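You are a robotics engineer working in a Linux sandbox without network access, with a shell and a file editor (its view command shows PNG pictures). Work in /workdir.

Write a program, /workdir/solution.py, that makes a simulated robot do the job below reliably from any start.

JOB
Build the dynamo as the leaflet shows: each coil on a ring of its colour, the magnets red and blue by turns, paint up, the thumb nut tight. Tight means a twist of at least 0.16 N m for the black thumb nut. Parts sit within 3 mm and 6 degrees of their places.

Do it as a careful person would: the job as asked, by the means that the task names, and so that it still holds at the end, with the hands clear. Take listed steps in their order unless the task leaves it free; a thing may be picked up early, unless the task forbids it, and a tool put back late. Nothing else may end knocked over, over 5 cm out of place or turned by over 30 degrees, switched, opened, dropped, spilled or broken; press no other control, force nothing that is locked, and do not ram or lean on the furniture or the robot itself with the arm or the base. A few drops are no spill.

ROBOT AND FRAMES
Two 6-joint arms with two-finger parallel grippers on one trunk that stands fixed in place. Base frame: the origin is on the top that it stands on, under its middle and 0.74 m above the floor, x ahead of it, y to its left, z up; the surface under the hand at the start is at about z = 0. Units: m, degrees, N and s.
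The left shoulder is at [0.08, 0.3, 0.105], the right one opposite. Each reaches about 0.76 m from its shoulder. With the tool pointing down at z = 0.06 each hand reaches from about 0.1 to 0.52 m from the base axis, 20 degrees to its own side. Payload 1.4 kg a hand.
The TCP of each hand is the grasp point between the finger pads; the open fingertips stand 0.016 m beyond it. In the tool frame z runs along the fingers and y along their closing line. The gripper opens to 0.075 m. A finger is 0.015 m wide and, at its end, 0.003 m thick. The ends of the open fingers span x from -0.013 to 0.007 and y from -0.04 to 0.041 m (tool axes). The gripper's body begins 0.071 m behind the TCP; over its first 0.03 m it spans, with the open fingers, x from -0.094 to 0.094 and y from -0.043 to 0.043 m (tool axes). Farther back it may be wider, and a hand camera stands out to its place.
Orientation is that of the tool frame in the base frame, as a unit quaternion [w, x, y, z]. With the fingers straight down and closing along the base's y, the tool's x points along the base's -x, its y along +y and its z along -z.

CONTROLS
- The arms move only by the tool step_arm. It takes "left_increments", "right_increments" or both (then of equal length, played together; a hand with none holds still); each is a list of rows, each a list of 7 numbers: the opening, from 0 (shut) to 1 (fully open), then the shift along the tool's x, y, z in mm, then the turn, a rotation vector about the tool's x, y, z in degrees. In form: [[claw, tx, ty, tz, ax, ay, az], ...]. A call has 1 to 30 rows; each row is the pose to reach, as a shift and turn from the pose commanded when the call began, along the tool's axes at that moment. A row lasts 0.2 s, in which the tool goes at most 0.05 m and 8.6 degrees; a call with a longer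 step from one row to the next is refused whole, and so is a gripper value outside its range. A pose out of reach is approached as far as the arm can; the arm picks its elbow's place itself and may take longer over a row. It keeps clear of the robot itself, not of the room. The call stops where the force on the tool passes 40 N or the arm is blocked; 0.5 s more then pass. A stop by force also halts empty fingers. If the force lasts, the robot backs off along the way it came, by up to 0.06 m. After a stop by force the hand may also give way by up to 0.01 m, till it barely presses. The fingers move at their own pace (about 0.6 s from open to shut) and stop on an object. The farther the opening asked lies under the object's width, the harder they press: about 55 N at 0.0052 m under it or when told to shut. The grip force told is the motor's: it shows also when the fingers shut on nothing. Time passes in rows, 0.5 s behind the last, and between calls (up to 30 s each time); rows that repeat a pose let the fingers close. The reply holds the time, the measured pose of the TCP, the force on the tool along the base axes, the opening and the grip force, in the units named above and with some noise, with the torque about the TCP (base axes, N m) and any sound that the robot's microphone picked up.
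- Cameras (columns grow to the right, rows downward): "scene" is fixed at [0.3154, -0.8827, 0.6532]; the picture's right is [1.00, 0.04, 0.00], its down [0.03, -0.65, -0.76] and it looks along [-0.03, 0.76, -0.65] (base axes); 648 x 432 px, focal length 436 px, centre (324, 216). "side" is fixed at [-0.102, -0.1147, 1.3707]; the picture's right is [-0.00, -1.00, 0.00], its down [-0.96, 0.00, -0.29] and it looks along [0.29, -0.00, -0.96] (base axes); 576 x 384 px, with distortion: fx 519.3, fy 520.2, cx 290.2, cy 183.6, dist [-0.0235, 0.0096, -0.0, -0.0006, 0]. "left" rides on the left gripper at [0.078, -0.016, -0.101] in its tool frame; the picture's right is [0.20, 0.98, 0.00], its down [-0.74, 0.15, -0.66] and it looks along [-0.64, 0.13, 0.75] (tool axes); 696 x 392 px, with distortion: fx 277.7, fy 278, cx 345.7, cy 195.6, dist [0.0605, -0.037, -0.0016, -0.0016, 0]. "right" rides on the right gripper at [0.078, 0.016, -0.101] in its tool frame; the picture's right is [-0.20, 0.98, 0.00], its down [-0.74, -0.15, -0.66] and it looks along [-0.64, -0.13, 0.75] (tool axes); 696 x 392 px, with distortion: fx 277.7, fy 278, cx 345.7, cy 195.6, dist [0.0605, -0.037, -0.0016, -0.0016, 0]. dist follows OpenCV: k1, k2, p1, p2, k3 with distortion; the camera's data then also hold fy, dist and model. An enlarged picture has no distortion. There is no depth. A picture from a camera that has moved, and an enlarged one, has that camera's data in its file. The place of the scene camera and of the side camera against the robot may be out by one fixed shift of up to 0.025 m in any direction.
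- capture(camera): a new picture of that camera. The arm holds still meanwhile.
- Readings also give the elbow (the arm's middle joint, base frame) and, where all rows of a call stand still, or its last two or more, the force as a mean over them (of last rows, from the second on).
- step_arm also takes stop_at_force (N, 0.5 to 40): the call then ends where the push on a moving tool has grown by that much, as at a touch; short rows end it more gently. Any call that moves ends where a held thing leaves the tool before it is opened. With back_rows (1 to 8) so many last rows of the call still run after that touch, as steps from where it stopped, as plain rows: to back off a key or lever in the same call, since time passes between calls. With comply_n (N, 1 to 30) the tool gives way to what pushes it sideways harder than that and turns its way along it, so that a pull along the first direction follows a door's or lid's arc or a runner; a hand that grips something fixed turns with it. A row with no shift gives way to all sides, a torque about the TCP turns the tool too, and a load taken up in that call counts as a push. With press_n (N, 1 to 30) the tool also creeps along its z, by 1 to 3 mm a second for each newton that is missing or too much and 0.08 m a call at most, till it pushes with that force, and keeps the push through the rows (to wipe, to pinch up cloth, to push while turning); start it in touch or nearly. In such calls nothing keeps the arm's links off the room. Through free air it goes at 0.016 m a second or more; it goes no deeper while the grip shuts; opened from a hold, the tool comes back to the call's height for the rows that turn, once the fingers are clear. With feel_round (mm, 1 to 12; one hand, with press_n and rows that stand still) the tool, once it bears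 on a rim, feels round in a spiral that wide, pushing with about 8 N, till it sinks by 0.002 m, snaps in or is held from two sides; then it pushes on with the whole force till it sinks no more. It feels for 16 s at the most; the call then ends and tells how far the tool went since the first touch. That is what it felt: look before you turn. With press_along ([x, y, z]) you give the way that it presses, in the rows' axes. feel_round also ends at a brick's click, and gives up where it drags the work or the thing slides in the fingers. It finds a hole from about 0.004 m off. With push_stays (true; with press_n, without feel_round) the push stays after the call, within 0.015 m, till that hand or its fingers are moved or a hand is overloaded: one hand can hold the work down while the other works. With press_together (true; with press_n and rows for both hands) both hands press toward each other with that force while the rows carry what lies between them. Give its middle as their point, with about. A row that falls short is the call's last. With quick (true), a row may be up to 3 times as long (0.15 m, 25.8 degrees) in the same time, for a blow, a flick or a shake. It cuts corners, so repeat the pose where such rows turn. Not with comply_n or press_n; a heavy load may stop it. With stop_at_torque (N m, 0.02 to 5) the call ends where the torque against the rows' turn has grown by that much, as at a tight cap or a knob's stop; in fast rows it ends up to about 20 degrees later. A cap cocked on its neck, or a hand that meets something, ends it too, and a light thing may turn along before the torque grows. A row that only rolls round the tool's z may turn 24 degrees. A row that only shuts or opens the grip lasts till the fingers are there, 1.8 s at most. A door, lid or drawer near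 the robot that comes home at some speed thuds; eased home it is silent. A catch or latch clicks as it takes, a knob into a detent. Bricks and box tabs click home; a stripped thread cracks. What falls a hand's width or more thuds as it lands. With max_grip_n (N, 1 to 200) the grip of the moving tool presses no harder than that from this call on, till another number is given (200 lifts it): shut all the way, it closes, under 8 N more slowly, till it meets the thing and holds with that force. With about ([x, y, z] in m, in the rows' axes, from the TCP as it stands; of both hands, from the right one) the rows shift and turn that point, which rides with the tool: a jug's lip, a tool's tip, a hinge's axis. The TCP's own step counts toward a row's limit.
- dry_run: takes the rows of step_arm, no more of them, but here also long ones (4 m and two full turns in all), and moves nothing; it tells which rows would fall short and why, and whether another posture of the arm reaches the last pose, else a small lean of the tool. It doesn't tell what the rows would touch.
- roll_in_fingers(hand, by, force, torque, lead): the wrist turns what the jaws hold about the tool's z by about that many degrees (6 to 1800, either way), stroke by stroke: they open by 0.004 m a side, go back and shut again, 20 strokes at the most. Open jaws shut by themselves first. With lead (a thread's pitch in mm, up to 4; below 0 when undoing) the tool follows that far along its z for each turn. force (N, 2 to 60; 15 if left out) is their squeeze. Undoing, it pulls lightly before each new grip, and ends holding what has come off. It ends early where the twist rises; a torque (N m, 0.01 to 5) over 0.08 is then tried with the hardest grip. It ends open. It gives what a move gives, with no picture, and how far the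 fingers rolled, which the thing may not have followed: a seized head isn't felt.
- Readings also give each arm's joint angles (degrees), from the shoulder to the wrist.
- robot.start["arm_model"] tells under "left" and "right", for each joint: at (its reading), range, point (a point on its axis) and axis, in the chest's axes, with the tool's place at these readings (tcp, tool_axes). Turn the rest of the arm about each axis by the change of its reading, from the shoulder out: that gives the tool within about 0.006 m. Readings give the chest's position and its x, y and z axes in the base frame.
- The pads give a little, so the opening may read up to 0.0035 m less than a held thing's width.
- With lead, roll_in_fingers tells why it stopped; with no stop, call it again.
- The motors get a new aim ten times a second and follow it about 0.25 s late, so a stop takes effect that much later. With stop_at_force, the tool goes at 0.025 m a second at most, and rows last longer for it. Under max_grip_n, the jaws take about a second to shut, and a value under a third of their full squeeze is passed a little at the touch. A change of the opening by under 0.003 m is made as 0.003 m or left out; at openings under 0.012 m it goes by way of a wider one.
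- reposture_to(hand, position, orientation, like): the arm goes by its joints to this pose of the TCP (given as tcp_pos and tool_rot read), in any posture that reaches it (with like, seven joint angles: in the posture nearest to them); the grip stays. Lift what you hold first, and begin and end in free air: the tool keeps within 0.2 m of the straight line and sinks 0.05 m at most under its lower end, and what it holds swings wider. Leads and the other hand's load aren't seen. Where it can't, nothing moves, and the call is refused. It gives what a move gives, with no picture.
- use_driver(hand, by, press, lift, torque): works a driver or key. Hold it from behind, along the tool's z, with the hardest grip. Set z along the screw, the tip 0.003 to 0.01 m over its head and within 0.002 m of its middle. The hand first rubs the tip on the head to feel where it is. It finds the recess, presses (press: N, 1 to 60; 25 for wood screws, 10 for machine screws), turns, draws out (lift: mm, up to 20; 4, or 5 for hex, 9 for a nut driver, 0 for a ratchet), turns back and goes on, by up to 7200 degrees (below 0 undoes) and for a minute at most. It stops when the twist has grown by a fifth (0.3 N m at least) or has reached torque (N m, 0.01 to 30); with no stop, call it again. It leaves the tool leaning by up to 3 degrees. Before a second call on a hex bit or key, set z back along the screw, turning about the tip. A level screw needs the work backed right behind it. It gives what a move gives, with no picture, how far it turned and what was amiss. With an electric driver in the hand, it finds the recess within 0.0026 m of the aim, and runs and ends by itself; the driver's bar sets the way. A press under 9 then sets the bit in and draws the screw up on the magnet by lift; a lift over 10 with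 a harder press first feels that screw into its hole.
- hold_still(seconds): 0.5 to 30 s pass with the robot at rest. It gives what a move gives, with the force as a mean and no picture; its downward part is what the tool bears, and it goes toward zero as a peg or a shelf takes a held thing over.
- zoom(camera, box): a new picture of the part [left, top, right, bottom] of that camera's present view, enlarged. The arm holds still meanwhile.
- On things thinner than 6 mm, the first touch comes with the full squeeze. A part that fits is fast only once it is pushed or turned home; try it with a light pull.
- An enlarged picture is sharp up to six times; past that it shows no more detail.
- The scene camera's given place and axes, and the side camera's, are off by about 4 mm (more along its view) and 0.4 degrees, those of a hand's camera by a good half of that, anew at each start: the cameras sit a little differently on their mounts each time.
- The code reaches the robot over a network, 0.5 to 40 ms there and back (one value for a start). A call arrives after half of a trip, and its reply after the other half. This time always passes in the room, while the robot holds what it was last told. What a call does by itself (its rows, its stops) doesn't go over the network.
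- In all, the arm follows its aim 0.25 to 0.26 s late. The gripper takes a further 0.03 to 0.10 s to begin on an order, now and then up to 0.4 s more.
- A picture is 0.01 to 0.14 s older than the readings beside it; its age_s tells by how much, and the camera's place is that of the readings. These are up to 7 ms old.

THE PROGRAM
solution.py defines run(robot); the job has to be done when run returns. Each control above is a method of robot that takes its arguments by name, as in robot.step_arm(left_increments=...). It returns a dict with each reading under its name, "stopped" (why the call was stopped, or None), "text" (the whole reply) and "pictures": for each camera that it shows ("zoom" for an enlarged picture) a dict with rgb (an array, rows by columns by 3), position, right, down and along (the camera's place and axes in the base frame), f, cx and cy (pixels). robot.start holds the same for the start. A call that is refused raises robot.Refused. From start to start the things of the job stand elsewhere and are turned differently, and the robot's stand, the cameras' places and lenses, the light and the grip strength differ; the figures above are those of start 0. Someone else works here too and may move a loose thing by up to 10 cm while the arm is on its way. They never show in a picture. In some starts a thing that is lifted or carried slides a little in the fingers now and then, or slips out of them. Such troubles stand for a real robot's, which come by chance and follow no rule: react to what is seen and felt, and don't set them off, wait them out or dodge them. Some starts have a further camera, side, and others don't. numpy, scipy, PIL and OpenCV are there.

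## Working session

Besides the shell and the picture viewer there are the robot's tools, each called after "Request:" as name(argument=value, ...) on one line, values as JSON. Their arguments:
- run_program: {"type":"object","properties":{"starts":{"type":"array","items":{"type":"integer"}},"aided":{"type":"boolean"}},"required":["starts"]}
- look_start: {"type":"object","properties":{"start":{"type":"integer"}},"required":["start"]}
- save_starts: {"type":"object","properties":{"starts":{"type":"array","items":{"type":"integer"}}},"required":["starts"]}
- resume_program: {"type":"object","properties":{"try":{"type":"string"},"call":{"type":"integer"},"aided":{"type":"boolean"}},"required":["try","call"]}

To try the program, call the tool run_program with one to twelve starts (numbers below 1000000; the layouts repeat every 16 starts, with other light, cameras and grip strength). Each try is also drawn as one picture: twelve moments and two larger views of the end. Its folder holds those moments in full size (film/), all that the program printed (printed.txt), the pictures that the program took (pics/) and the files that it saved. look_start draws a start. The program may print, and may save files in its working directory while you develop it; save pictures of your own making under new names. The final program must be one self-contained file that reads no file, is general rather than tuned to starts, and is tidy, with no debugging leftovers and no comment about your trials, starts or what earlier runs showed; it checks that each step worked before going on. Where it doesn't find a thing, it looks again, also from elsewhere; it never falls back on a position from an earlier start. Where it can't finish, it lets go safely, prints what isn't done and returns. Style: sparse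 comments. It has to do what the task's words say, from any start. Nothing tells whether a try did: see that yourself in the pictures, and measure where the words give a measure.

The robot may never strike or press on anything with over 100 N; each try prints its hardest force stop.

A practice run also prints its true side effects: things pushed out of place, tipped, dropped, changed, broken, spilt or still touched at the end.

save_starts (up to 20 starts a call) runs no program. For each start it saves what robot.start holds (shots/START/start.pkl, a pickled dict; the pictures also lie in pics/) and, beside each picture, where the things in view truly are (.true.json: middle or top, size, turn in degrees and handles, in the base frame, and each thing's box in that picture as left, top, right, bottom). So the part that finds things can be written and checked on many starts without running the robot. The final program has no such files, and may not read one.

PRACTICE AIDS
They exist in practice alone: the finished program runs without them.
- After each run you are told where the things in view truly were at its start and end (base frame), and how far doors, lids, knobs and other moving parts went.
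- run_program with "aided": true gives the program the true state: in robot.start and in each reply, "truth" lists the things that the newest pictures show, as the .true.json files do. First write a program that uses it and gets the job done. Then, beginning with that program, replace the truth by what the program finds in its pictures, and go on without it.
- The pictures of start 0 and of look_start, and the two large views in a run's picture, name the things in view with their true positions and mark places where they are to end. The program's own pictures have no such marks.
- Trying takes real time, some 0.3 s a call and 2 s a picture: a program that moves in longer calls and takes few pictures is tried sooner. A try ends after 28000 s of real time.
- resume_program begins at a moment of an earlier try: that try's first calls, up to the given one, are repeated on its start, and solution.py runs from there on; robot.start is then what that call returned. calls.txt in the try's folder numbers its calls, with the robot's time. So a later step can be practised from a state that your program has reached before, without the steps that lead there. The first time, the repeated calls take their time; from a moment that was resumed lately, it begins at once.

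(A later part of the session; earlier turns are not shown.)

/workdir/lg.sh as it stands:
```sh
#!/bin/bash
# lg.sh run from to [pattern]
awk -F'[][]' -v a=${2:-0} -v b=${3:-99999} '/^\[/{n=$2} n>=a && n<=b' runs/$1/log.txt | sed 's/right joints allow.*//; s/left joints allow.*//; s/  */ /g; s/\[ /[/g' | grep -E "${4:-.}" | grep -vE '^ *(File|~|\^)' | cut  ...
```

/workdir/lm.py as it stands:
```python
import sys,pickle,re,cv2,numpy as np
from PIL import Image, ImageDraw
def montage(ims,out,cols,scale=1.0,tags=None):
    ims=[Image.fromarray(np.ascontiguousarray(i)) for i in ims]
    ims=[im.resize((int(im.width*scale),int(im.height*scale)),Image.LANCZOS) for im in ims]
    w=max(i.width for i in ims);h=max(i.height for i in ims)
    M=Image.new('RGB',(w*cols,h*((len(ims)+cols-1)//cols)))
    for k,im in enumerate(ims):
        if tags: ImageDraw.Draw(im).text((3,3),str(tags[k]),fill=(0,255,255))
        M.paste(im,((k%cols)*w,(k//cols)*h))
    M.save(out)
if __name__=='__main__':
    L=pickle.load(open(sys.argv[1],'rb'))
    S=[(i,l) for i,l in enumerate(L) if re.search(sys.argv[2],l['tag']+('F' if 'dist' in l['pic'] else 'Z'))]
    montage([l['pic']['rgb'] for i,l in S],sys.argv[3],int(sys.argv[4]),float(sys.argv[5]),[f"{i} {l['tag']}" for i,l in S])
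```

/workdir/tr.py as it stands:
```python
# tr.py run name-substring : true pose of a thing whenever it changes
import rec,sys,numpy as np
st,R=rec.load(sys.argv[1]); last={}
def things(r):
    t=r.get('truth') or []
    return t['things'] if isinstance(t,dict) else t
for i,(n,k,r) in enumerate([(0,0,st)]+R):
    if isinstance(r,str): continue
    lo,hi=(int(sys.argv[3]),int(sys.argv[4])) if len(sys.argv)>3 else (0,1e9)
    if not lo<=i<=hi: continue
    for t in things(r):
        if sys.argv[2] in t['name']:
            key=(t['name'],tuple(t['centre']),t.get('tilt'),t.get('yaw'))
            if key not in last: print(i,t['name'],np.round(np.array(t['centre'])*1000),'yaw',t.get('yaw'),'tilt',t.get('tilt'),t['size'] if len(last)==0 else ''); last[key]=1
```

```bash
cd /workdir && python3 tr.py 013_start4 bearing; python3 tr.py 013_start4 nut;  W=220 ./lg.sh 013_start4 0 235 'bearing|PRINT|!!' | head -40; cat dbg.py rec.py
```

```text
0 rotor bearing [580. 365.   5.] yaw 88.0 tilt 0 [0.03, 0.03, 0.009]
0 rotor bearing [444.  35.   5.] yaw -175.0 tilt 0 
217 rotor bearing [445.  34.   5.] yaw -176.0 tilt 0 
219 rotor bearing [304.  91.  86.] yaw -81.0 tilt 0 
220 rotor bearing [303.  92.  86.] yaw -81.0 tilt 0 
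222 rotor bearing [302.  89.  84.] yaw -80.0 tilt 0 
224 rotor bearing [302.  90.  84.] yaw -80.0 tilt 0 
226 rotor bearing [303.  90.  41.] yaw -81.0 tilt 0 
227 rotor bearing [303.  90.  41.] yaw -80.0 tilt 0 
250 rotor bearing [303.  90.  40.] yaw -80.0 tilt 0 
0 black thumb nut [ 310. -351.    8.] yaw 8.0 tilt 0 [0.032, 0.032, 0.015]
 bearing@[457.2 20.9 0. ] 1.4
 nut@[301.4 -368. 0. ] 0.8 missing ['bearing'] [400. 400. 704. 704. 2000. 720. 720. 720. 720. 552. 544. 544. 544. 544. 544. 544. 712. 2000. 2000. 2000. 2000. 2000. 2000.] [array([-2.9 , 0.36, -0.32, 1.98, 0.99, 0.71]), a
[31] >> search bearing
[212] >> mount bearing seat(stator,[0. 0. 36.])
[212] << plan bearing@[453.8 18.7 0. ] seat(stator,[0. 0. 36.]) = (left, 0, [313.73 83.19 54.8 ] tilt [0. 0.] yaw 139.5)
[212] >> pick left bearing@[453.8 18.7 0. ] 0 0.00
[214] << close_look left bearing@[456.1 25.2 -0.4] fit([455.99 25.24 -0.74] tilt [-0.36 0.02] yaw -0.0 q 1.00/0.93 n 191)
[230] << see_in_seat left bearing seat(stator,[0. 0. 36.]) = [0.25 -0.09 -1.09] tilt [0.09 0.02] yaw -0.0 fit([313.47 82.97 35.19] tilt [0.12 0.04] yaw -1.0 q 1.00/1.00 n 152)
[230] << mount = bearing@[313.7 83.3 36. ]
# dbg.py run calls cols scale : lists all fits at these calls, draws the last full-shape one
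import replay,vz,types,sys,numpy as np
from lm import montage
ims=[];tags=[]
for a in sys.argv[3:]:
    run,w=a.split(':'); want=[int(x) for x in w.split(',')]
    G,j=replay.play(run,upto=max(want),keep=True,src=f'runs/{run}/solution.py'); M=types.SimpleNamespace(**G)
    names={id(s):k for k,s in G['SHAPES'].items()}
    for w in want:
        F=[f for f in G['_FITS'] if f[0]==w]
        for f in F: print(run,w,names.get(id(f[2]),len(f[2].rims)),G['_n'](f[3]))
        big=max(len(f[2].rims) for f in F)
        n,view,shape,r,p0,solids,blind=max([f for f in F if len(f[2].rims)==big],key=lambda f:f[3].quality)
        view.blind=blind
        ims.append(vz.drawfit(M,view,shape,r.pose,1,solids)); tags.append(f'{n} q{r.quality:.2f}')
montage(ims,'v/a.png',int(sys.argv[1]),float(sys.argv[2]),tags)
import pickle,cv2,sys,numpy as np
from lm import montage
def load(d):
    start,rec=pickle.load(open(f'runs/{d}/rec.pkl','rb')); return start,rec
def pic(r):
    p=dict(list(r['pictures'].values())[0]); p['rgb']=cv2.imdecode(p['rgb'],1); return p
class Done(BaseException): pass
class Replay:
    replay=True
    class Refused(Exception): pass
    def __init__(s,d,upto=None): s.start,s.rec=load(d); s.i=0; s.upto=upto
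    def __getattr__(s,name):
        def call(**kw):
            if s.i>=len(s.rec) or s.i==s.upto: raise Done('end')
            n,k,r=s.rec[s.i]
            if n!=name: raise Done(f'diverged at {s.i+1}: {name} vs {n}')
            s.i+=1
            if isinstance(r,str): raise s.Refused(r)
            r=dict(r); r['pictures']={c:{**p,'rgb':cv2.imdecode(p['rgb'],1)} for c,p in r.get('pictures',{}).items()}
            return r
        return call
if __name__=='__main__':
    # rec.py out cols scale run:1,2,3 run:capture ...
    ims=[];tags=[]
    for a in sys.argv[4:]:
        d,sel=a.split(':'); st,rec=load(d)
        if sel in('capture','zoom'): idx=[i+1 for i,x in enumerate(rec) if x[0]==sel]
        else:
            idx=[]
            for t in sel.split(','):
                if '-' in t: lo,hi=map(int,t.split('-')); idx+=[i for i in range(lo,min(hi,len(rec))+1) if rec[i-1][0] in('capture','zoom')]
                else: idx.append(int(t))
        for i in idx: ims.append((255*(pic(rec[i-1][2])['rgb']/255)**.8).astype(np.uint8)); tags.append(f'{d} {i}')
    montage(ims,sys.argv[1],int(sys.argv[2]),float(sys.argv[3]),tags)
```

```bash
cd /workdir && W=160 ./lg.sh 013_start4 0 50 | head -40; python3 rec.py v/a.png 3 0.8 013_start4:17-27,40-50
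```

```text
[0] >> survey
[1] step l 5 [1. 101.75 3.11 -16.31 -0.34 -0.23 0.34] -> [297.4 299.2 148.2] F [1.6 0.1 0.5] w 75.0 t 1.6 
[2] step r 10 [1. 100.59 -169.02 -20.22 0.15 0.48 -55.11] -> [298.3 -467.1 151.4] F [3.4 -0.6 0.4] w 75.0 t 4.2 
[5] step r 6 [0.19 -131.87 32.75 1.2 0.08 -0.09 -27.08] -> [346.9 -339.5 149.1] F [-0.4 -0.5 -0.2] w 14.3 t 6.3 
[7] step r 6 [0.19 -130.76 31.55 -0.31 0.04 0.26 -27.19] -> [332.6 -205. 150.1] F [-0.7 -1.1 -0.9] w 14.3 t 8.2 
[9] step r 6 [0.19 -130.66 29.7 0.31 -0.21 0.09 -26.78] -> [261.5 -91.8 147.7] F [-0.2 -0.6 -0.6] w 14.3 t 10.2 
[11] step r 11 [1. -78.06 -59.13 13.81 0.79 -2.38 62.85] -> [247.4 3.8 133.4] F [-0.9 -2.8 -0.2] w 75.0 t 13.3 
[13] step r 6 [1. -1.65 14.56 -1.32 -0.38 0.22 27.03] -> [233.9 11.3 134.1] F [0.3 1.1 -0.2] w 75.0 t 15.5 
[16] step r 12 [1. 219.1 -291.65 -26.47 2.14 -1.76 57.45] -> [293.5 -350.2 148.4] F [3.3 -1.1 0.8] w 75.0 t 19.1 
[17] step l 9 [1. 85.57 -244.46 -1.82 -0.21 0.3 -31.54] -> [210.4 56.6 151.5] F [2.2 -1.7 1.7] w 75.0 t 21.4 
[20] step l 6 [1. -132.6 40.54 4.9 -2.01 1.36 -26.41] -> [301.3 160. 145.9] F [-1.4 1.1 -1.3] w 75.0 t 23.8 
[23] step l 6 [0.19 -126.75 33.9 -0.44 0.26 1.41 -26.65] -> [340.2 283.6 145.5] F [-1.5 0.1 -1.4] w 13.8 t 26.0 
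[25] step l 6 [0.19 -127.6 36.19 -0.92 0.62 1.34 -26.89] -> [316.6 415.2 145.8] F [1.1 1. 1. ] w 13.8 t 28.0 
[27] step l 17 [1. 287.45 137.45 25.55 -2.35 -2.75 110.39] -> [292.6 96.7 133.5] F [-1.8 0.5 -0.8] w 75.0 t 32.2 
[29] step l 14 [1. -16.6 14.37 -0.64 -0.68 0.4 86.31] -> [308. 110.9 132.1] F [4.4 -2.7 1.9] w 75.0 t 36.0 
[31] << survey yellow@[237.9 362.6 0. ] 0.9
 yellow@[335.7 310. 0. ] 1.0
 green@[187.9 125.7 0. ] 0.9
 green@[421.4 369.8 0. ] 1.1
 white@[465.1 166.4 0. ] 0.8
 white@[255. 262.6 0. ] 0.9
 sleeve@[156. 395.9 0. ] 1.1
 bearing@[457.2 20.9 0. ] 1.4
 rotor@[399.5 -115.6 0. ] 0.9
 red@[144.5 1.5 0. ] 0.9
 red@[195.9 -103.7 0. ] 1.3
 blue@[283.5 -171.1 0. ] 0.7
 blue@[235.9 -271.9 0. ] 1.0
 nut@[301.4 -368. 0. ] 0.8 missing ['bearing'] [400. 400. 704. 704. 2000. 720. 720. 720. 720. 552. 544. 544. 544. 544. 544. 544. 712. 2000. 2000. 2000. 2000. 20
[31] >> search bearing
[32] step l 20 [0.19 4.3 -55.38 -12.54 0.76 -0.32 -128.6 ] -> [254.2 111. 147.5] F [0.7 -0.7 -0.2] w 13.9 t 60.7 
[34] step l 6 [0.19 -119.99 34.72 0.01 0.2 1.14 -27.65] -> [317. 218.6 146.7] F [-3.2 0.1 -3.2] w 13.9 t 65.5 
[36] step l 6 [0.19 -122.35 30.76 -0.15 0.29 1.47 -26.41] -> [328.8 344.4 147.7] F [1.6 0.2 1. ] w 13.9 t 68.6 
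[38] step l 16 [0.19 31.7 56.04 2.78 -0.69 -0.49 99.13] -> [277.7 305.3 147.9] F [1.8 0.4 0.4] w 13.9 t 73.3 
[39] step r 14 [0.19 -56.16 -32.67 0.2 -0.14 -0.47 -83.22] -> [340.6 -394.1 149.9] F [3.1 0.7 1.1] w 14.5 t 76.6 
[41] step r 6 [0.19 -135.92 30.68 2.57 -0.57 -0.76 -26.68] -> [354.2 -255.6 149.9] F [-2.9 -0.8 -1.2] w 14.5 t 79.6 
[43] step r 6 [0.19 -134.97 33.42 2.72 -0.93 -0.67 -27.17] -> [301. -127. 148.1] F [2.3 1.2 0.7] w 14.5 t 83.4 
[45] step r 6 [0.19 -134.59 32.15 0.85 -0.48 -0.71 -27.03] -> [196.5 -35.3 149.9] F [0.1 2.7 0.9] w 14.5 t 87.5 
[47] step r 16 [0.19 366.13 324.55 -17.42 1.88 2.98 94.01] -> [373.5 -492.9 152.2] F [-1.1 -0.2 0. ] w 14.5 t 93.3 
[49] step r 7 [0.19 -167.53 39.7 2.87 -0.52 -1.38 -26.68] -> [427.4 -329.2 149.8] F [1.2 -0.5 -0.6] w 14.5 t 96.6 
```

View /workdir/v/a.png

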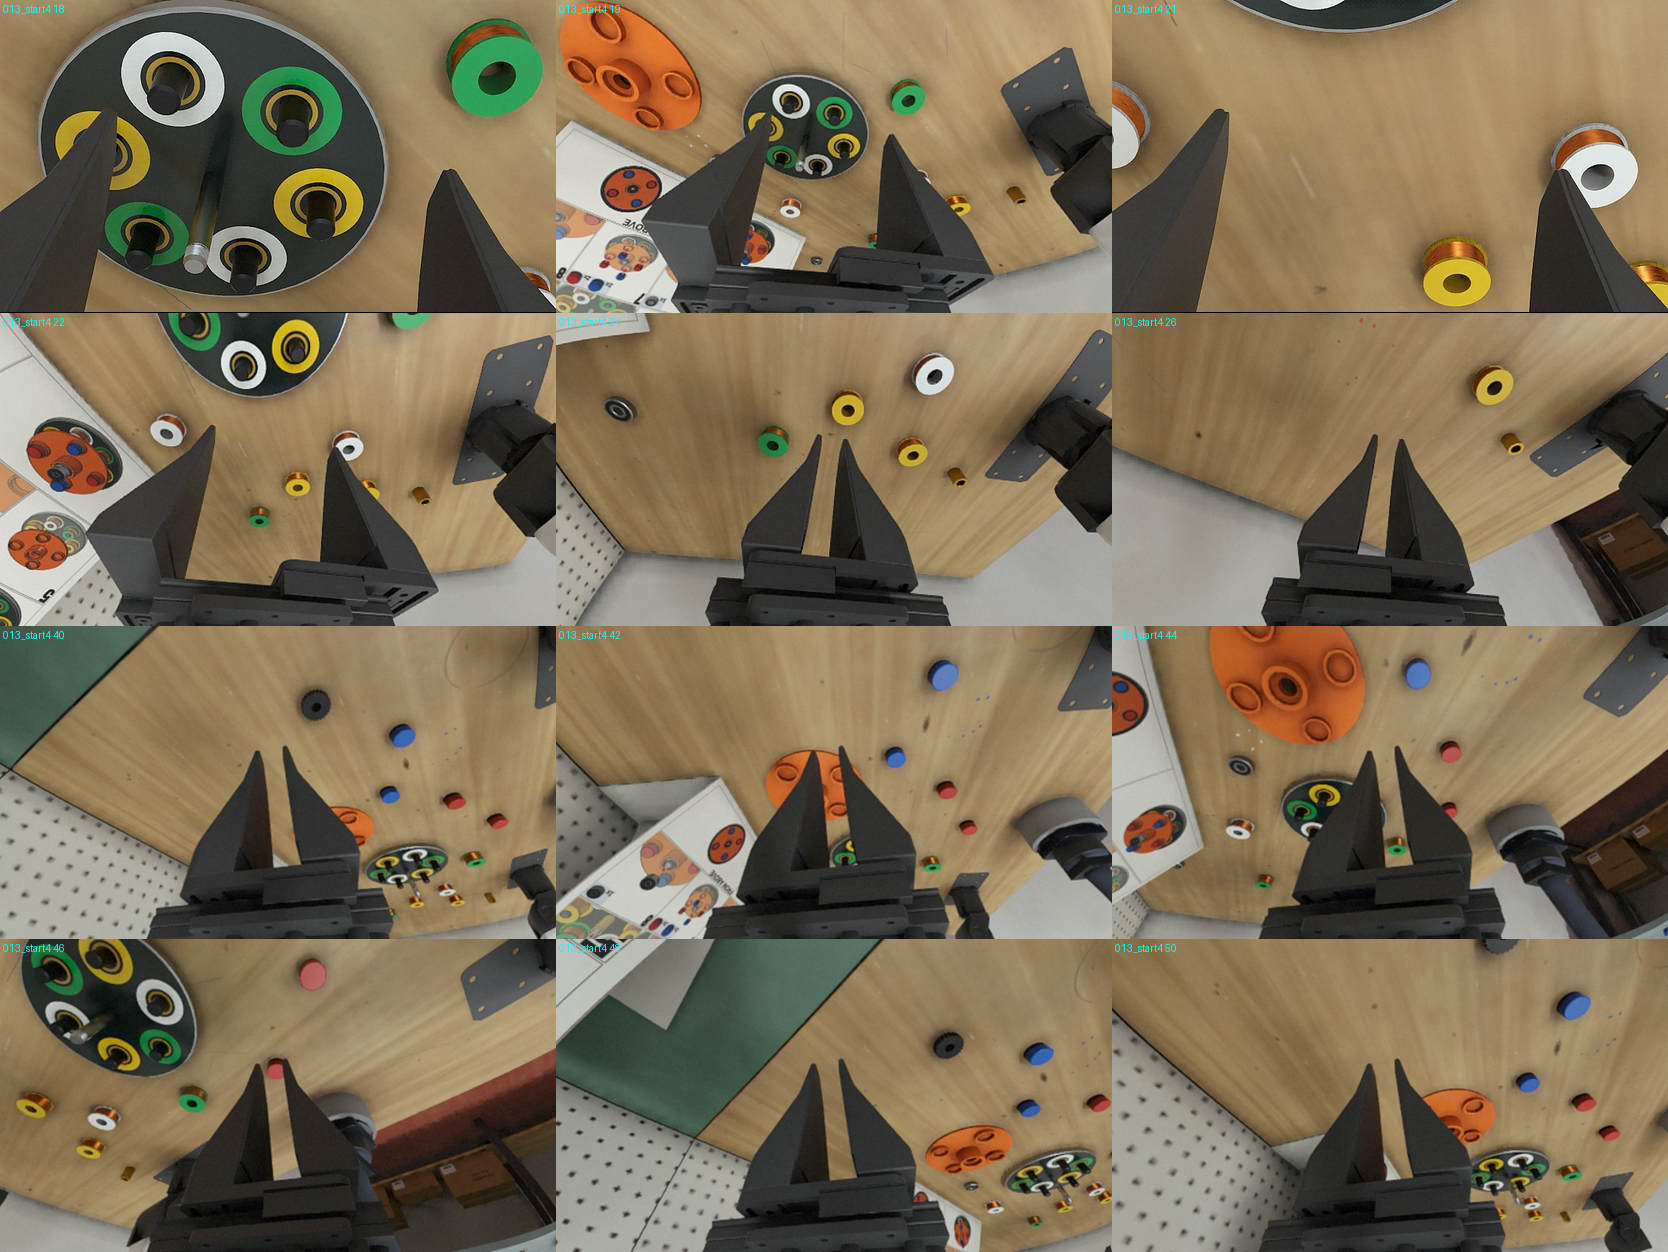

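```bash
cd /workdir && W=200 ./lg.sh 013_start30 300 352; python3 tr.py 013_start30 rotor 250 400 | tail -20; python3 tr.py 013_start30 magnet 300 400|tail
```

```text
[302] step r 18 [0.51 343.79 9.21 38.3 -2.46 -2.26 -114.33] -> [37.8 -150.6 42.4] F [0.1 1.3 0.1] w 37.8 t 378.6 
[303] << close_look right blue@[41.6 -157.3 1.2] fit([40.83 -154.55 3.31] tilt [0.47 0.32] yaw -0.0 q 0.95/0.97 n 115)
[304] step r 2 [0.51 0.12 -1.95 13.83 0.13 0.11 -0.34] {'stop_at_force': 22} -> [39.4 -149.3 29.5] F [0.1 -0.6 1. ] w 37.8 t 379.8 
[305] step r 1 [0.51 -0.34 -0.25 2.18 0. 0. -0. ] -> [38.6 -149.1 27.2] F [-0.4 -0.3 1.2] w 37.8 t 380.6 
[306] step r 1 [0. 0. 0. 0. 0. 0. 0.] {'max_grip_n': 30.0} -> [38.4 -149.1 26.8] F [0.5 -1.1 -0.9] w 24.1 t 381.9 
[307] << look_in_hand right fit([41.16 -158.02 1.26] tilt [0.04 0.15] yaw -0.3 q 0.92/0.94 n 119) local [0.36 -0.29 24.72] [0.51 0.37]
[308] step r 17 [0. 74.04 -333.06 -47.23 0.61 1.68 44.16] -> [311.8 51.1 84.7] F [3. 5. 0.7] w 24.1 t 386.0 
[309] << look_in_hand right fit([312.49 40.43 57.95] tilt [0.54 0.28] yaw -44.7 q 0.97/0.97 n 117) local [0.42 -0.24 24.57] [0.66 0.23]
[310] << sight rotor [298.87 -13.6 36.61] tilt [0.82 1.3 ] yaw -14.9 q 0.94 n 501 moved 0.75 held [-1.43 56.24 20.15] tilt [-0.05 -1.07] 
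[311] step r 7 [0. 1.83 -1.26 4.4 -0.99 -0.36 -0.02] -> [315.8 51.6 82.7] F [-1.2 -1. 0.6] w 24.1 t 388.2 
[312] << sight rotor [298.49 -13.17 35.83] tilt [0.64 1.39] yaw -14.9 q 0.93 n 490 moved 0.35 held [2.5 57.42 19.53] tilt [0.23 -0.17] 
[313] step r 7 [0. 1.24 2.77 2.99 -0. -0.01 0. ] -> [311.8 49.2 76.5] F [3.4 3.7 0.6] w 24.1 t 390.3 
[314] << sight rotor [298.52 -13.28 36.31] tilt [0.64 1.19] yaw -15.0 q 0.95 n 483 moved 0.24 held [-0.65 54.07 12.59] tilt [-0.22 0.02] 
[315] step r 7 [0. -0.55 -0.85 -2.79 0. 0. -0. ] -> [312.4 50. 80.6] F [2.5 2.6 1.6] w 24.1 t 392.4 
[316] << sight rotor [298.6 -13.21 36.11] tilt [0.55 1.18] yaw -14.9 q 0.95 n 500 moved 0.13 held [-0.27 55.09 16.9 ] tilt [-0.05 -0.09] 
[316] >> push_in right seat(rotor,[0. 55. 4.]) [312.81 39.91 40.13] tilt [0.55 1.18] yaw -14.9 False
[317] step r 6 [0. 0.13 0.19 16.09 -0. -0. 0. ] {'stop_at_force': 14.0} -> [312.8 49.6 64.8] F [2.8 5.2 3.1] w 24.1 t 394.4 
[317] << push_in = True
[318] step r 1 [0.47 0. 0. 0. 0. 0. 0. ] -> [312.8 49.4 64.5] F [0. -0.7 -0.4] w 34.9 t 395.5 
[319] step r 4 [0.47 -0.32 -0.22 -32.24 1.3 -1.52 0. ] -> [311.9 52.3 95. ] F [0.7 1.8 -0.7] w 34.9 t 396.8 
[320] << sight rotor [299.34 -12.37 36.62] tilt [-2.02 2.57] yaw -15.0 q 0.93 n 483 moved 1.38
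[321] << see_in_seat right blue seat(rotor,[0. 55. 4.]) = [-0. -0. -1.] tilt [0. 0.] yaw 0.0 fit([298.67 -13.57 36.7 ] tilt [-2.22 2.74] yaw -15.0 q 0.93/0.93 n 483)
[321] << mount = blue@[312.3 40.6 39.8]
[321] >> mount red seat(rotor,[-55. 0. 4.])
[326] << plan red@[149. -197. 0.] seat(rotor,[-55. 0. 4.]) = (right, 0, [244.97 1.66 64.3 ] tilt [0. 0.] yaw -161.5)
[326] >> pick right red@[149. -197. 0.] 0 -40.00
[328] step r 19 [0.51 232.03 181.32 34.3 1.69 1.86 84.79] -> [154.1 -194.2 46.4] F [1.9 0.4 0.7] w 38.2 t 401.6 
[329] << close_look right red@[148.2 -197.2 0.1] fit([148.29 -197.11 0.2 ] tilt [-0.49 -0.31] yaw 0.0 q 1.00/1.00 n 114)
[330] step r 3 [0.51 1.76 1.01 19.67 0.34 0.35 -0.72] {'stop_at_force': 22} -> [152.1 -193.8 25.5] F [0.9 -1.2 1.3] w 38.2 t 403.1 
[331] step r 1 [0.51 -0.7 0.33 0.65 0. -0. -0. ] -> [152.4 -193.7 24.8] F [0.3 -0.4 1.2] w 38.2 t 403.8 
[332] step r 1 [0. 0. 0. 0. 0. 0. 0.] {'max_grip_n': 30.0} -> [153.2 -193. 25.1] F [0.4 1. 0.4] w 23.8 t 405.2 
[333] << look_in_hand right fit([149.81 -197.24 0.31] tilt [-0.92 -0.42] yaw -0.1 q 0.90/0.95 n 115) local [-1.38 -0.36 24.71] [0.43 0.8 ]
[334] step r 11 [0. -127.88 181.04 -53.12 -1.42 0.36 -9.01] -> [243.3 9.3 79.9] F [1.5 2.3 0.4] w 23.8 t 408.0 
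[335] << look_in_hand right fit([244.85 2.62 53.47] tilt [-0.03 -0.13] yaw 8.8 q 0.93/0.93 n 116) local [-1.44 -0.36 24.9 ] [0.3 0.74]
[337] !! sight the rotor is not where it was fit([298.92 -11.82 39.75] tilt [-0.86 -0.83] yaw -12.7 q 0.54/0.54 n 210)
[337] PRINT Trying again: the rotor is not where it was.
[337] >> free_hand
[338] step r 1 [0. 0. 0. 0. 0. 0. 0.] -> [242.4 9.2 79.6] F [0.8 1.3 0.2] w 23.8 t 410.3 
[339] step r 3 [0. -0.5 0.31 -21.9 0. 0. -0. ] -> [242.4 9.5 101.7] F [-0.6 -0.7 -1.2] w 23.8 t 411.4 
[339] >> set_down right [255. -150. 0.] [255.05 -149.96 24.54] tilt [109.53 -142.46] yaw -142.4
[340] step r 7 [0. 39.76 -151.67 58.08 0.61 0.45 -18.99] -> [255.3 -146.4 39.1] F [2.2 0.5 0.4] w 23.8 t 413.4 
[341] << look_in_hand right fit([252.3 -151.34 13.42] tilt [-0.07 0.14] yaw 27.7 q 0.98/0.99 n 117) local [-1.42 -0.32 24.77] [0.47 0.73]
[342] step r 6 [0. -2.71 -0.53 15.46 0.03 -0.15 -0.25] {'stop_at_force': 14.0} -> [259.7 -144.7 25.2] F [0.5 -0.3 0.4] w 23.8 t 415.2 
[343] step r 1 [0.47 0. 0. 0. 0. 0. 0. ] -> [259.3 -144.8 25. ] F [0.5 0.1 1.7] w 34.9 t 416.1 
[344] step r 4 [0.47 -0.44 -0.11 -32.02 -0. -0. 0. ] -> [259.7 -143.9 56.1] F [-0.1 0.8 -1.2] w 34.9 t 417.5 
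[345] step r 6 [1. -95.84 78.52 -78.91 0.42 -0.74 -12.68] -> [284.4 -22.3 137.8] F [-1.8 -2.6 -1.8] w 74.9 t 419.2 
[346] << sight rotor [300. -11.55 36.36] tilt [-2.43 2.28] yaw -14.8 q 0.88 n 569 moved 1.31
[347] << see_in_seat right red seat(rotor,[-55. 0. 4.]) fit([299.67 -12.78 36.03] tilt [-2.63 2.4 ] yaw -14.9 q 0.88/0.88 n 569)
[347] << plan red@[256.7 -149.8 0. ] seat(rotor,[-55. 0. 4.]) = (right, 0, [245.01 1.61 64.3 ] tilt [0. 0.] yaw -161.5)
[347] >> pick right red@[256.7 -149.8 0. ] 0 -40.00
[348] step r 10 [0.51 115.71 -55.7 89.17 1.17 0.88 53.29] -> [257.2 -149.4 46.6] F [-1.4 -0.3 1.1] w 36.7 t 422.8 
[349] << close_look right red@[257. -148.3 -0.8] fit([256.64 -148.48 -1.2 ] tilt [-0.44 -0.55] yaw 27.7 q 1.00/1.00 n 110)
[350] step r 3 [0.51 -2.22 5.51 20.73 -0.35 -0.07 0.33] {'stop_at_force': 22} -> [260.5 -142.7 26.1] F [0.6 0.6 0.9] w 36.7 t 424.4 
[351] step r 1 [0.51 0.28 -1.02 1.62 0. -0. -0. ] -> [260.2 -144. 24.5] F [0.8 0.5 0.4] w 36.7 t 425.1 
[352] step r 1 [0. 0. 0. 0. 0. 0. 0.] {'max_grip_n': 30.0} -> [260.5 -143.7 24.7] F [-0.8 0.4 0.4] w 24.1 t 426.4 
359 red rotor magnet [251.   1.  84.] yaw -136.0 tilt 1 
360 red rotor magnet [ 257. -148.   23.] yaw -117.0 tilt 1 
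362 red rotor magnet [ 259. -149.    8.] yaw -117.0 tilt 0 
372 red rotor magnet [ 259. -150.    8.] yaw -117.0 tilt 0 
374 rotor bearing [303. -10.  60.] yaw 173.0 tilt 3 
374 magnet rotor [303. -10.  49.] yaw -59.0 tilt 3 
374 rotor bearing [303. -10.  41.] yaw 100.0 tilt 3 
374 red rotor magnet [357. -23.  46.] yaw -137.0 tilt 3 
374 blue rotor magnet [316.  43.  46.] yaw 76.0 tilt 3 
374 red rotor magnet [248.   2.  62.] yaw -95.0 tilt 0 
378 red rotor magnet [248.   2.  61.] yaw -95.0 tilt 0 
379 red rotor magnet [248.   2.  80.] yaw -95.0 tilt 0 
380 red rotor magnet [ 261. -150.   26.] yaw -76.0 tilt 1 
382 red rotor magnet [ 260. -150.    8.] yaw -76.0 tilt 1 
383 red rotor magnet [ 260. -150.    8.] yaw -76.0 tilt 0 
392 red rotor magnet [ 259. -151.    8.] yaw -77.0 tilt 0 
394 red rotor magnet [248.   1.  64.] yaw -56.0 tilt 0 
396 red rotor magnet [248.   1.  64.] yaw -56.0 tilt 1 
399 red rotor magnet [249.   2.  82.] yaw -56.0 tilt 0 
400 red rotor magnet [ 257. -147.   24.] yaw -38.0 tilt 1 
378 red rotor magnet [248.   2.  61.] yaw -95.0 tilt 0 
379 red rotor magnet [248.   2.  80.] yaw -95.0 tilt 0 
380 red rotor magnet [ 261. -150.   26.] yaw -76.0 tilt 1 
382 red rotor magnet [ 260. -150.    8.] yaw -76.0 tilt 1 
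383 red rotor magnet [ 260. -150.    8.] yaw -76.0 tilt 0 
392 red rotor magnet [ 259. -151.    8.] yaw -77.0 tilt 0 
394 red rotor magnet [248.   1.  64.] yaw -56.0 tilt 0 
396 red rotor magnet [248.   1.  64.] yaw -56.0 tilt 1 
399 red rotor magnet [249.   2.  82.] yaw -56.0 tilt 0 
400 red rotor magnet [ 257. -147.   24.] yaw -38.0 tilt 1 
```

```bash
cd /workdir && W=200 ./lg.sh 013_start19 218 240; python3 tr.py 013_start19 stator; python3 rec.py v/a.png 3 0.8 013_start30:320-345
```

```text
[218] step r 7 [1. 0.54 0.33 -0.78 0.13 -0.08 -0.34] -> [300.8 -114.9 107.6] F [2.1 1. 0.7] w 74.8 t 258.8 
[219] << sight stator [307.36 -103.92 -0.11] tilt [0.04 -0.02] yaw 1.3 q 1.00 n 290 moved 0.25
[220] step r 7 [1. -2.05 1.41 2.45 0.03 -0.21 0.23] -> [302.1 -112.2 105.4] F [-0.6 -0.1 0.8] w 74.8 t 261.0 
[221] << sight stator [307.42 -103.86 -0.25] tilt [0.04 0.01] yaw 1.4 q 0.99 n 287 moved 0.39
[221] >> pick right rotor@[406.7 -370.6 -0. ] 0 0.00
[222] step r 10 [0.73 68.57 -267.52 51.89 -0.79 0.32 49.93] -> [392.1 -374.3 54.4] F [-3.6 0.4 -0.6] w 55.0 t 263.8 
[223] << close_look right rotor@[402.9 -373.1 -0.3] fit([402.87 -373.06 -0.43] tilt [-0.71 0.17] yaw 42.0 q 0.97/0.97 n 668)
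[224] step r 4 [0.73 -0.39 0.14 25.29 -0.29 0.3 -0.5 ] {'stop_at_force': 22} -> [393.8 -372.6 31.5] F [0.4 -0.6 1.6] w 55.0 t 265.7 
[225] step r 1 [0.73 0.83 -1.58 3.3 -0. 0. -0. ] -> [393.8 -373.5 28.1] F [-0.5 0.2 1.1] w 55.0 t 266.4 
[226] step r 1 [0.73 1.06 -0.92 0.76 -0. 0. -0. ] -> [392.6 -374.2 27. ] F [0.7 0.7 1.5] w 55.0 t 267.1 
[227] step r 1 [0. 0. 0. 0. 0. 0. 0.] {'max_grip_n': 30.0} -> [392.1 -374. 26.6] F [2. -0.5 3.5] w 41.4 t 268.5 
[228] << look_in_hand right fit([403.03 -372.77 -0.37] tilt [-0.69 0.19] yaw 41.8 q 0.96/0.96 n 624) local [-0.2 -0.05 26.54] [0.05 0.83]
[229] step r 11 [0. 159.34 227.33 -77.95 0.44 0.35 -49.98] -> [333.2 -128.7 103.3] F [10.8 -6.2 -2.9] w 41.1 t 271.6 
[229] PRINT Trying again: the right arm did not get through.
[229] >> free_hand
[230] step r 1 [0. 0. 0. 0. 0. 0. 0.] -> [333.1 -128.4 103.5] F [11.3 -5.3 -1.6] w 41.1 t 272.3 
[231] step r 2 [0. -0.94 -2.17 -14.81 0. -0. -0. ] -> [332.9 -125.1 117.5] F [6.5 -5.1 -4.7] w 40.5 t 273.3 
[231] >> set_down right [405. -330. 0.] [405.01 -330. 27.01] tilt [-15.48 -179.28] yaw 175.1
[232] step r 9 [0. 78.91 -192.53 97.34 -6.79 6.88 45.32] -> [341.4 -321.5 28.4] F [2.6 0.9 7.6] w 40.7 t 275.7 
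[232] !! set_down Trouble the right arm did not get through
[232] PRINT Trying again: the right arm did not get through.
[232] >> free_hand
[233] step r 1 [0. 0. 0. 0. 0. 0. 0.] -> [341.2 -321.4 28.4] F [2.8 0.9 8.4] w 40.7 t 276.4 
[234] step r 6 [0. 12.55 2.71 -71.06 0. -0. -0. ] -> [344.8 -320.4 92.3] F [0. -0.1 -2.3] w 40.7 t 278.1 
[234] >> set_down right [390. -345. 0.] [390.01 -345. 27.01] tilt [-24.2 -178.32] yaw 172.3
[235] step r 4 [0. -46.76 -22.04 43.35 1.89 -8.58 1.01] -> [378.2 -344.7 43.1] F [1. -0.8 0.3] w 40.7 t 279.5 
[236] << look_in_hand right fit([390.62 -343.26 15.85] tilt [-2.43 -8.83] yaw 52.1 q 0.95/0.95 n 605) local [-1.78 -0.63 27.18] [9.1 2.55]
[237] step r 6 [0. -5.08 -2.34 16.1 -0.61 9.16 -0.41] {'stop_at_force': 14.0} -> [382. -347.8 29.7] F [-3.3 0.6 0.8] w 40.7 t 281.9 
[238] step r 1 [0.69 0. 0. 0. 0. 0. 0. ] -> [381.7 -347.6 28.8] F [-1.3 0.6 1. ] w 51.7 t 282.8 
[239] step r 4 [0.69 5.56 0.94 -31.32 0. -0. 0. ] -> [382.1 -347.6 58.7] F [0.1 -0.2 -1.9] w 51.7 t 284.1 
[240] step r 14 [1. 137.01 198.8 -44.8 9.8 -5.83 -88.78] -> [299.1 -129. 134.7] F [1.9 1.7 1.6] w 74.6 t 287.5 
0 stator plate [ 303. -110.   37.] yaw -90.0 tilt 0 [0.17, 0.17, 0.073]
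229 stator plate [278. -89.  37.] yaw -89.0 tilt 0 
```

View /workdir/v/a.png

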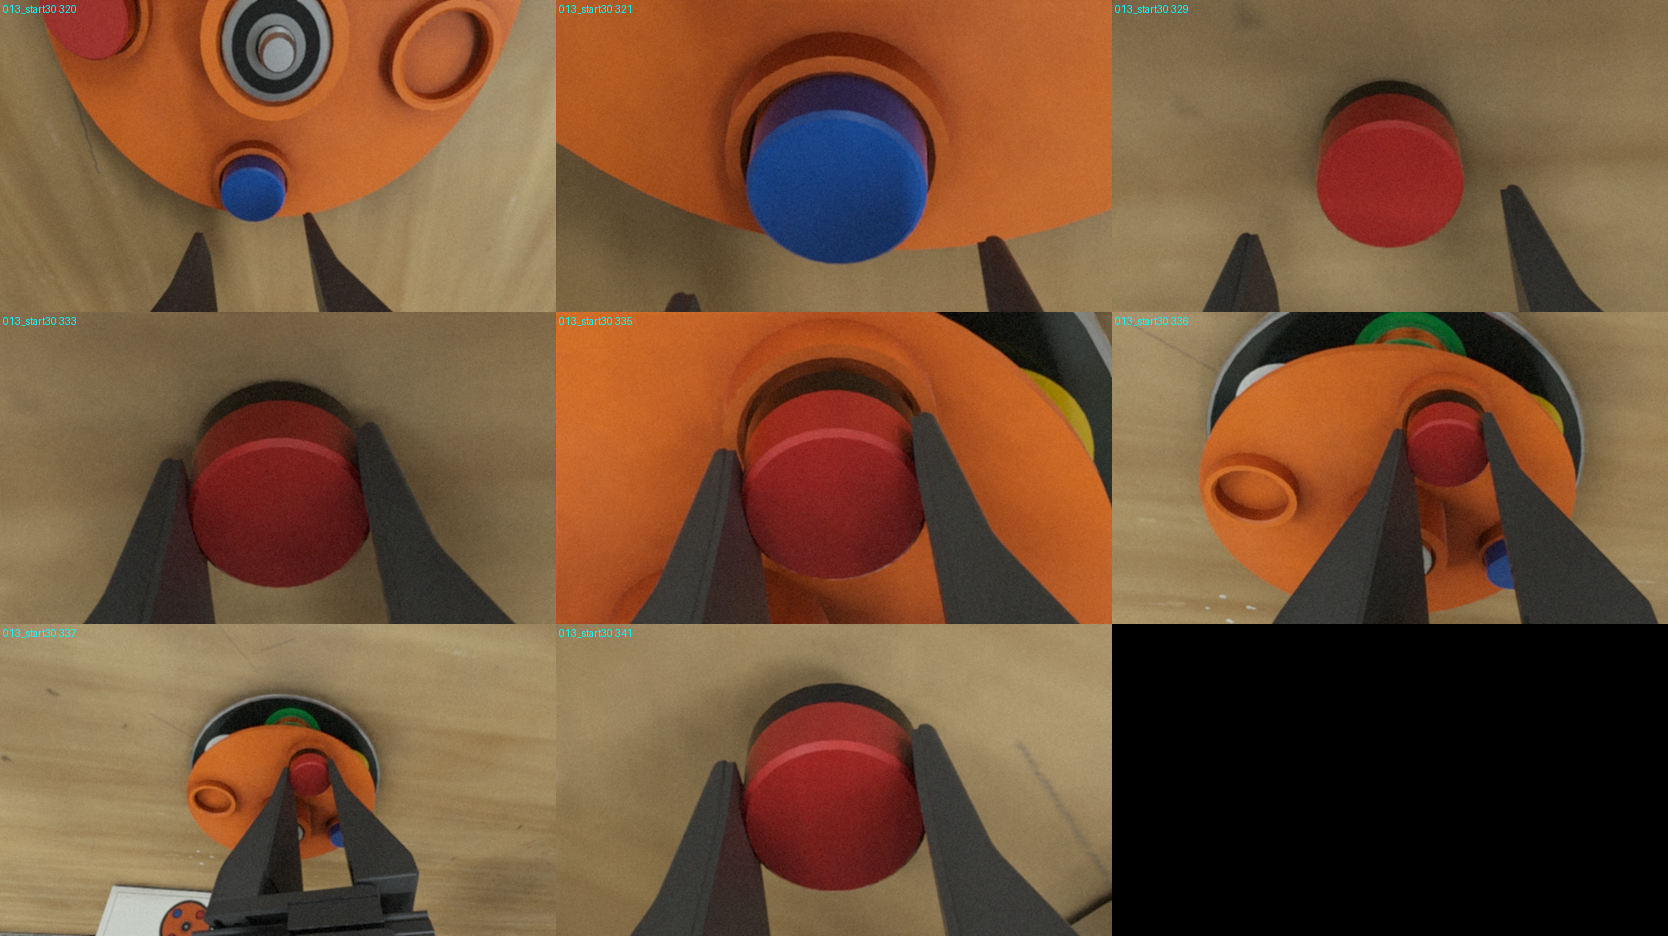

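```bash
cd /workdir
mkdir -p bak/4 && cp p*.py bak/4/
grep -n -B3 -E "PRINT.*(slipped|shifted|tilted)" runs/*/log.txt | sed 's/right joints allow.*//; s/left joints allow.*//; s/  */ /g' | cut -c1-260; cat events.py | head -30
```

```text
runs/012_start10/log.txt-147-[130] step r 1 [ 0.73 0.74 0.19 2.97 -0. 0. 0. ] -> [ 393.9 -216.6 28.3] F [0.6 0.2 1. ] w 55.0 t 161.1 
runs/012_start10/log.txt-148-[131] step r 1 [0. 0. 0. 0. 0. 0. 0.] {'max_grip_n': 30.0} -> [ 394.8 -216. 28.2] F [1.6 1.2 0.6] w 41.1 t 162.4 
runs/012_start10/log.txt-149-[132] !! look_in_hand Trouble the rotor has shifted in the fingers fit([ 388.95 -220.95 -0.82] tilt [-0.79 0.18] yaw -44.5 q 0.60 n 609)
runs/012_start10/log.txt:150:[132] PRINT Trying again: the rotor has shifted in the fingers.
--
runs/012_start10/log.txt-154-[134] >> set_down right [ 390. -270. 0.] [ 389.95 -270. 27.03] tilt [-16.21 178.98] yaw -174.8
runs/012_start10/log.txt-155-[135] step r 5 [ 0. 10.3 -49.28 55.12 0.45 -0.01 7.89] -> [ 395.8 -266.2 45.3] F [ 0. -0.8 -0.1] w 41.1 t 167.2 
runs/012_start10/log.txt-156-[136] !! look_in_hand Trouble the rotor has shifted in the fingers fit([ 389.47 -270.14 16.49] tilt [-0.62 0.12] yaw -52.6 q 0.60 n 609)
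runs/012_start10/log.txt:157:[136] PRINT Trying again: the rotor has shifted in the fingers.
--
runs/012_start10/log.txt-161-[138] >> set_down right [ 390. -270. 0.] [ 389.95 -270. 27.03] tilt [-16.21 178.98] yaw -174.8
runs/012_start10/log.txt-162-[139] step r 3 [ 0. 3.5 0.73 55.04 0.1 0.22 -0.37] -> [ 395.2 -265.6 45.7] F [ 0.4 -0.3 0.2] w 41.1 t 171.4 
runs/012_start10/log.txt-163-[140] !! look_in_hand Trouble the rotor has shifted in the fingers fit([ 388.63 -269.6 16.94] tilt [-0.77 0.7 ] yaw -52.4 q 0.61 n 609)
runs/012_start10/log.txt:164:[140] PRINT Trying again: the rotor has shifted in the fingers.
--
runs/012_start10/log.txt-168-[142] >> set_down right [ 390. -270. 0.] [ 389.95 -270. 27.03] tilt [-16.21 178.98] yaw -174.8
runs/012_start10/log.txt-169-[143] step r 3 [ 0. 1.49 -0.23 55.04 0.01 -0.36 -0.02] -> [ 396.1 -266.3 43.8] F [0.8 0.9 0.5] w 41.1 t 175.6 
runs/012_start10/log.txt-170-[144] !! look_in_hand Trouble the rotor has shifted in the fingers fit([ 389.81 -270.28 14.95] tilt [-0.73 0.13] yaw -52.3 q 0.60 n 609)
runs/012_start10/log.txt:171:[144] PRINT Trying again: the rotor has shifted in the fingers.
--
runs/012_start10/log.txt-175-[146] >> set_down right [ 390. -270. 0.] [ 389.95 -270. 27.03] tilt [-16.21 178.98] yaw -174.8
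runs/012_start10/log.txt-176-[147] step r 3 [ 0. 4.59 0.5 56.58 0. 0.1 -0.02] -> [ 396.6 -265.4 44. ] F [ 0.8 -0.3 0.1] w 41.1 t 179.8 
runs/012_start10/log.txt-177-[148] !! look_in_hand Trouble the rotor has shifted in the fingers fit([ 390.32 -269.39 15.16] tilt [-0.74 0.12] yaw -52.3 q 0.62 n 609)
runs/012_start10/log.txt:178:[148] PRINT Trying again: the rotor has shifted in the fingers.
--
runs/012_start6/log.txt-143-[115] step r 1 [ 0.73 0.25 -0.24 3.98 0. -0. -0. ] -> [ 416.6 -240.9 28.4] F [0.3 0. 0.1] w 55.1 t 148.6 
runs/012_start6/log.txt-144-[116] step r 1 [0. 0. 0. 0. 0. 0. 0.] {'max_grip_n': 30.0} -> [ 416.5 -240.2 27.5] F [-2.6 -0.6 0.1] w 41.0 t 150.1 
runs/012_start6/log.txt-145-[117] !! look_in_hand Trouble the rotor has shifted in the fingers fit([ 415.41 -240.6 -1.21] tilt [-0.92 0.06] yaw 42.2 q 0.61 n 596)
runs/012_start6/log.txt:146:[117] PRINT Trying again: the rotor has shifted in the fingers.
--
runs/012_start6/log.txt-150-[119] >> set_down right [ 420. -240. 0.] [ 419.94 -240.01 27.04] tilt [-29.59 177.21] yaw -170.5
runs/012_start6/log.txt-151-[120] step r 3 [ 0. -1.49 -1.47 55.65 -0.01 0.12 -0.55] -> [ 420.5 -240.8 45.1] F [ 0.8 -0.3 -0.4] w 41.0 t 154.6 
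runs/012_start6/log.txt-152-[121] !! look_in_hand Trouble the rotor has shifted in the fingers fit([ 419.33 -241.03 16.38] tilt [-0.69 0.22] yaw 42.3 q 0.60 n 596)
runs/012_start6/log.txt:153:[121] PRINT Trying again: the rotor has shifted in the fingers.
--
runs/012_start6/log.txt-157-[123] >> set_down right [ 420. -240. 0.] [ 419.94 -240.01 27.04] tilt [-29.59 177.21] yaw -170.5
runs/012_start6/log.txt-158-[124] step r 3 [ 0. 0.67 -1.19 56.32 0.24 -0.1 -0.33] -> [ 419.6 -239.7 45.2] F [ 0.4 0.2 -0.5] w 41.0 t 158.8 
runs/012_start6/log.txt-159-[125] !! look_in_hand Trouble the rotor has shifted in the fingers fit([ 418.48 -239.93 16.49] tilt [-0.68 0.11] yaw 42.5 q 0.62 n 596)
runs/012_start6/log.txt:160:[125] PRINT Trying again: the rotor has shifted in the fingers.
--
runs/012_start6/log.txt-164-[127] >> set_down right [ 420. -240. 0.] [ 419.94 -240.01 27.04] tilt [-29.59 177.21] yaw -170.5
runs/012_start6/log.txt-165-[128] step r 3 [ 0. 0.69 -2.69 55.77 0.24 -0.1 0.01] -> [ 420.2 -240. 45.8] F [-0.3 0.1 1.3] w 41.0 t 163.1 
runs/012_start6/log.txt-166-[129] !! look_in_hand Trouble the rotor has shifted in the fingers fit([ 419.23 -240.44 17.13] tilt [-1.12 -0.16] yaw 42.5 q 0.61 n 596)
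runs/012_start6/log.txt:167:[129] PRINT Trying again: the rotor has shifted in the fingers.
--
runs/012_start6/log.txt-171-[131] >> set_down right [ 420. -240. 0.] [ 419.94 -240.01 27.04] tilt [-29.59 177.21] yaw -170.5
runs/012_start6/log.txt-172-[132] step r 3 [ 0. 1.45 -1.33 55.5 -0.24 0.2 0.02] -> [ 420.1 -240.2 45.4] F [0.9 0.5 0.3] w 41.0 t 167.3 
runs/012_start6/log.txt-173-[133] !! look_in_hand Trouble the rotor has shifted in the fingers fit([ 419.05 -240.53 16.71] tilt [-0.9 -0.02] yaw 42.4 q 0.62 n 596)
runs/012_start6/log.txt:174:[133] PRINT Trying again: the rotor has shifted in the fingers.
--
runs/012_start7/log.txt-145-[128] << look_in_hand right fit([ 345.75 -274.38 -1.72] tilt [-1.08 0.67] yaw -42.9 q 0.95 n 582) local [-0.61 -0.14 27.03] [-0.88 1.11]
runs/012_start7/log.txt-146-[129] step r 10 [ 0. 51.2 221.33 -77.54 0.87 0.5 -46.5 ] -> [257.9 -68.5 110.9] F [-1.5 -2.7 -2.6] w 41.8 t 159.7 
runs/012_start7/log.txt-147-[130] !! look_in_hand Trouble the rotor has shifted in the fingers fit([263.19 -50.1 81.61] tilt [ 0.66 -0.34] yaw 6.3 q 0.52 n 603)
runs/012_start7/log.txt:148:[130] PRINT Trying again: the rotor has shifted in the fingers.
--
runs/012_start7/log.txt-172-[150] step r 1 [0. 0. 0. 0. 0. 0. 0.] {'max_grip_n': 30.0} -> [ 298.8 -263.9 27.8] F [0.8 0.7 3.5] w 41.5 t 183.5 
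runs/012_start7/log.txt-173-[151] << look_in_hand right fit([ 314.7 -254.93 -1.07] tilt [-0.91 0.63] yaw -37.3 q 0.93 n 579) local [-0.09 -0.08 26.76] [-1.12 0.9 ]
runs/012_start7/log.txt-174-[152] step r 9 [ 0. 2.04 200.69 -80.09 0.71 0.23 -40.67] -> [ 299.9 -180.9 81.1] F [ 0.1 0.6 -0.8] w 0.0 t 186.3 stopped in row 5 (right hand): the held thing left the tool; the commanded pose is now the measured one 
runs/012_start7/log.txt:175:[152] PRINT Trying again: the rotor slipped out of the fingers.
--
runs/012_start7/log.txt-257-[227] step r 1 [0. 0. 0. 0. 0. 0. 0.] {'max_grip_n': 30.0} -> [ 142.6 -200. 27.6] F [-1.9 -1.1 -0.5] w 24.0 t 267.1 
runs/012_start7/log.txt-258-[228] << look_in_hand right fit([ 152.2 -185.98 1.87] tilt [-0.61 -0.09] yaw -0.2 q 0.90 n 115) local [-0.96 -0.06 24.62] [0.13 0.58]
runs/012_start7/log.txt-259-[229] step r 10 [ 0. -209.92 21.73 -68.68 -0.63 -0.21 -13.96] -> [ 255.3 -158.6 79.9] F [-0.5 -1.4 -0.8] w 0.0 t 269.7 stopped in row 6 (right hand): the held thing left the tool; the commanded pose is now the measured one 
runs/012_start7/log.txt:260:[229] PRINT Trying again: the red slipped out of the fingers.
--
runs/013_start9/log.txt-83-[89] step r 1 [0. 0. 0. 0. 0. 0. 0.] {'max_grip_n': 30.0} -> [294.1 71.7 25.6] F [-2.4 -3.9 0. ] w 34.3 t 168.0 
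runs/013_start9/log.txt-84-[90] << look_in_hand right fit([287.34 55.99 1.03] tilt [ 0.41 -0.2 ] yaw -0.0 q 0.99/0.99 n 161) local [ 0.2 0.07 19.38] [0.72 0.17]
runs/013_start9/log.txt-85-[91] step r 6 [ 0. 110.48 -45.63 -47.41 0.65 0.49 -21.55] -> [270.8 -46.8 61.6] F [-1.3 -1.1 0. ] w 4.8 t 170.4 stopped in row 6 (right hand): the held thing left the tool; the commanded pose is now the measured one 
runs/013_start9/log.txt:86:[91] PRINT Trying again: the white slipped out of the fingers.
# events.py runprefix : from aided runs, things that moved while not held, slips
import sys,glob,pickle,numpy as np
for d in sorted(glob.glob(f'runs/{sys.argv[1]}*')):
    st,R=pickle.load(open(d+'/rec.pkl','rb')); last=None; hands={}; out=[]; prevheld=set()
    for i,(n,k,r) in enumerate(R):
        if isinstance(r,str): continue
        if 'left_tcp_pos' in r: hands={h:np.array(r[h+'_tcp_pos'])*1000 for h in('left','right')}
        if r.get('stopped') and 'left the tool' in r['stopped']: out.append(f'{i+1}:SLIP')
        T=r.get('truth')
        if not T: continue
        cur=[(t['name'],np.array(t['centre'])*1000,t['tilt']) for t in T if 'leaflet' not in t['name']]
        if last is not None and len(cur)==len(last):
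            for j,((a,p,t0),(b,q,t1)) in enumerate(zip(last,cur)):
                near=lambda x,H: min(np.hypot(*(x-h)[:2])+max(h[2]-x[2]-25,0) for h in H.values())<16
                if a==b and (np.linalg.norm(p-q)>2.5 or abs(t1-t0)>3) and not near(q,hands) and not (near(p,lasthands) and np.linalg.norm(p-q)<6 and t1<3):
                    out.append(f"{i+1}:{'_'.join(w[:3] for w in a.split()[:2])} {p.round().astype(int).tolist()}->{q.round().astype(int).tolist()} tilt{t1}")
        elif last is not None: out.append(f'{i+1}:n{len(cur)}')
        last=cur; lasthands=hands
    print(d[5:],' | '.join(out))
```

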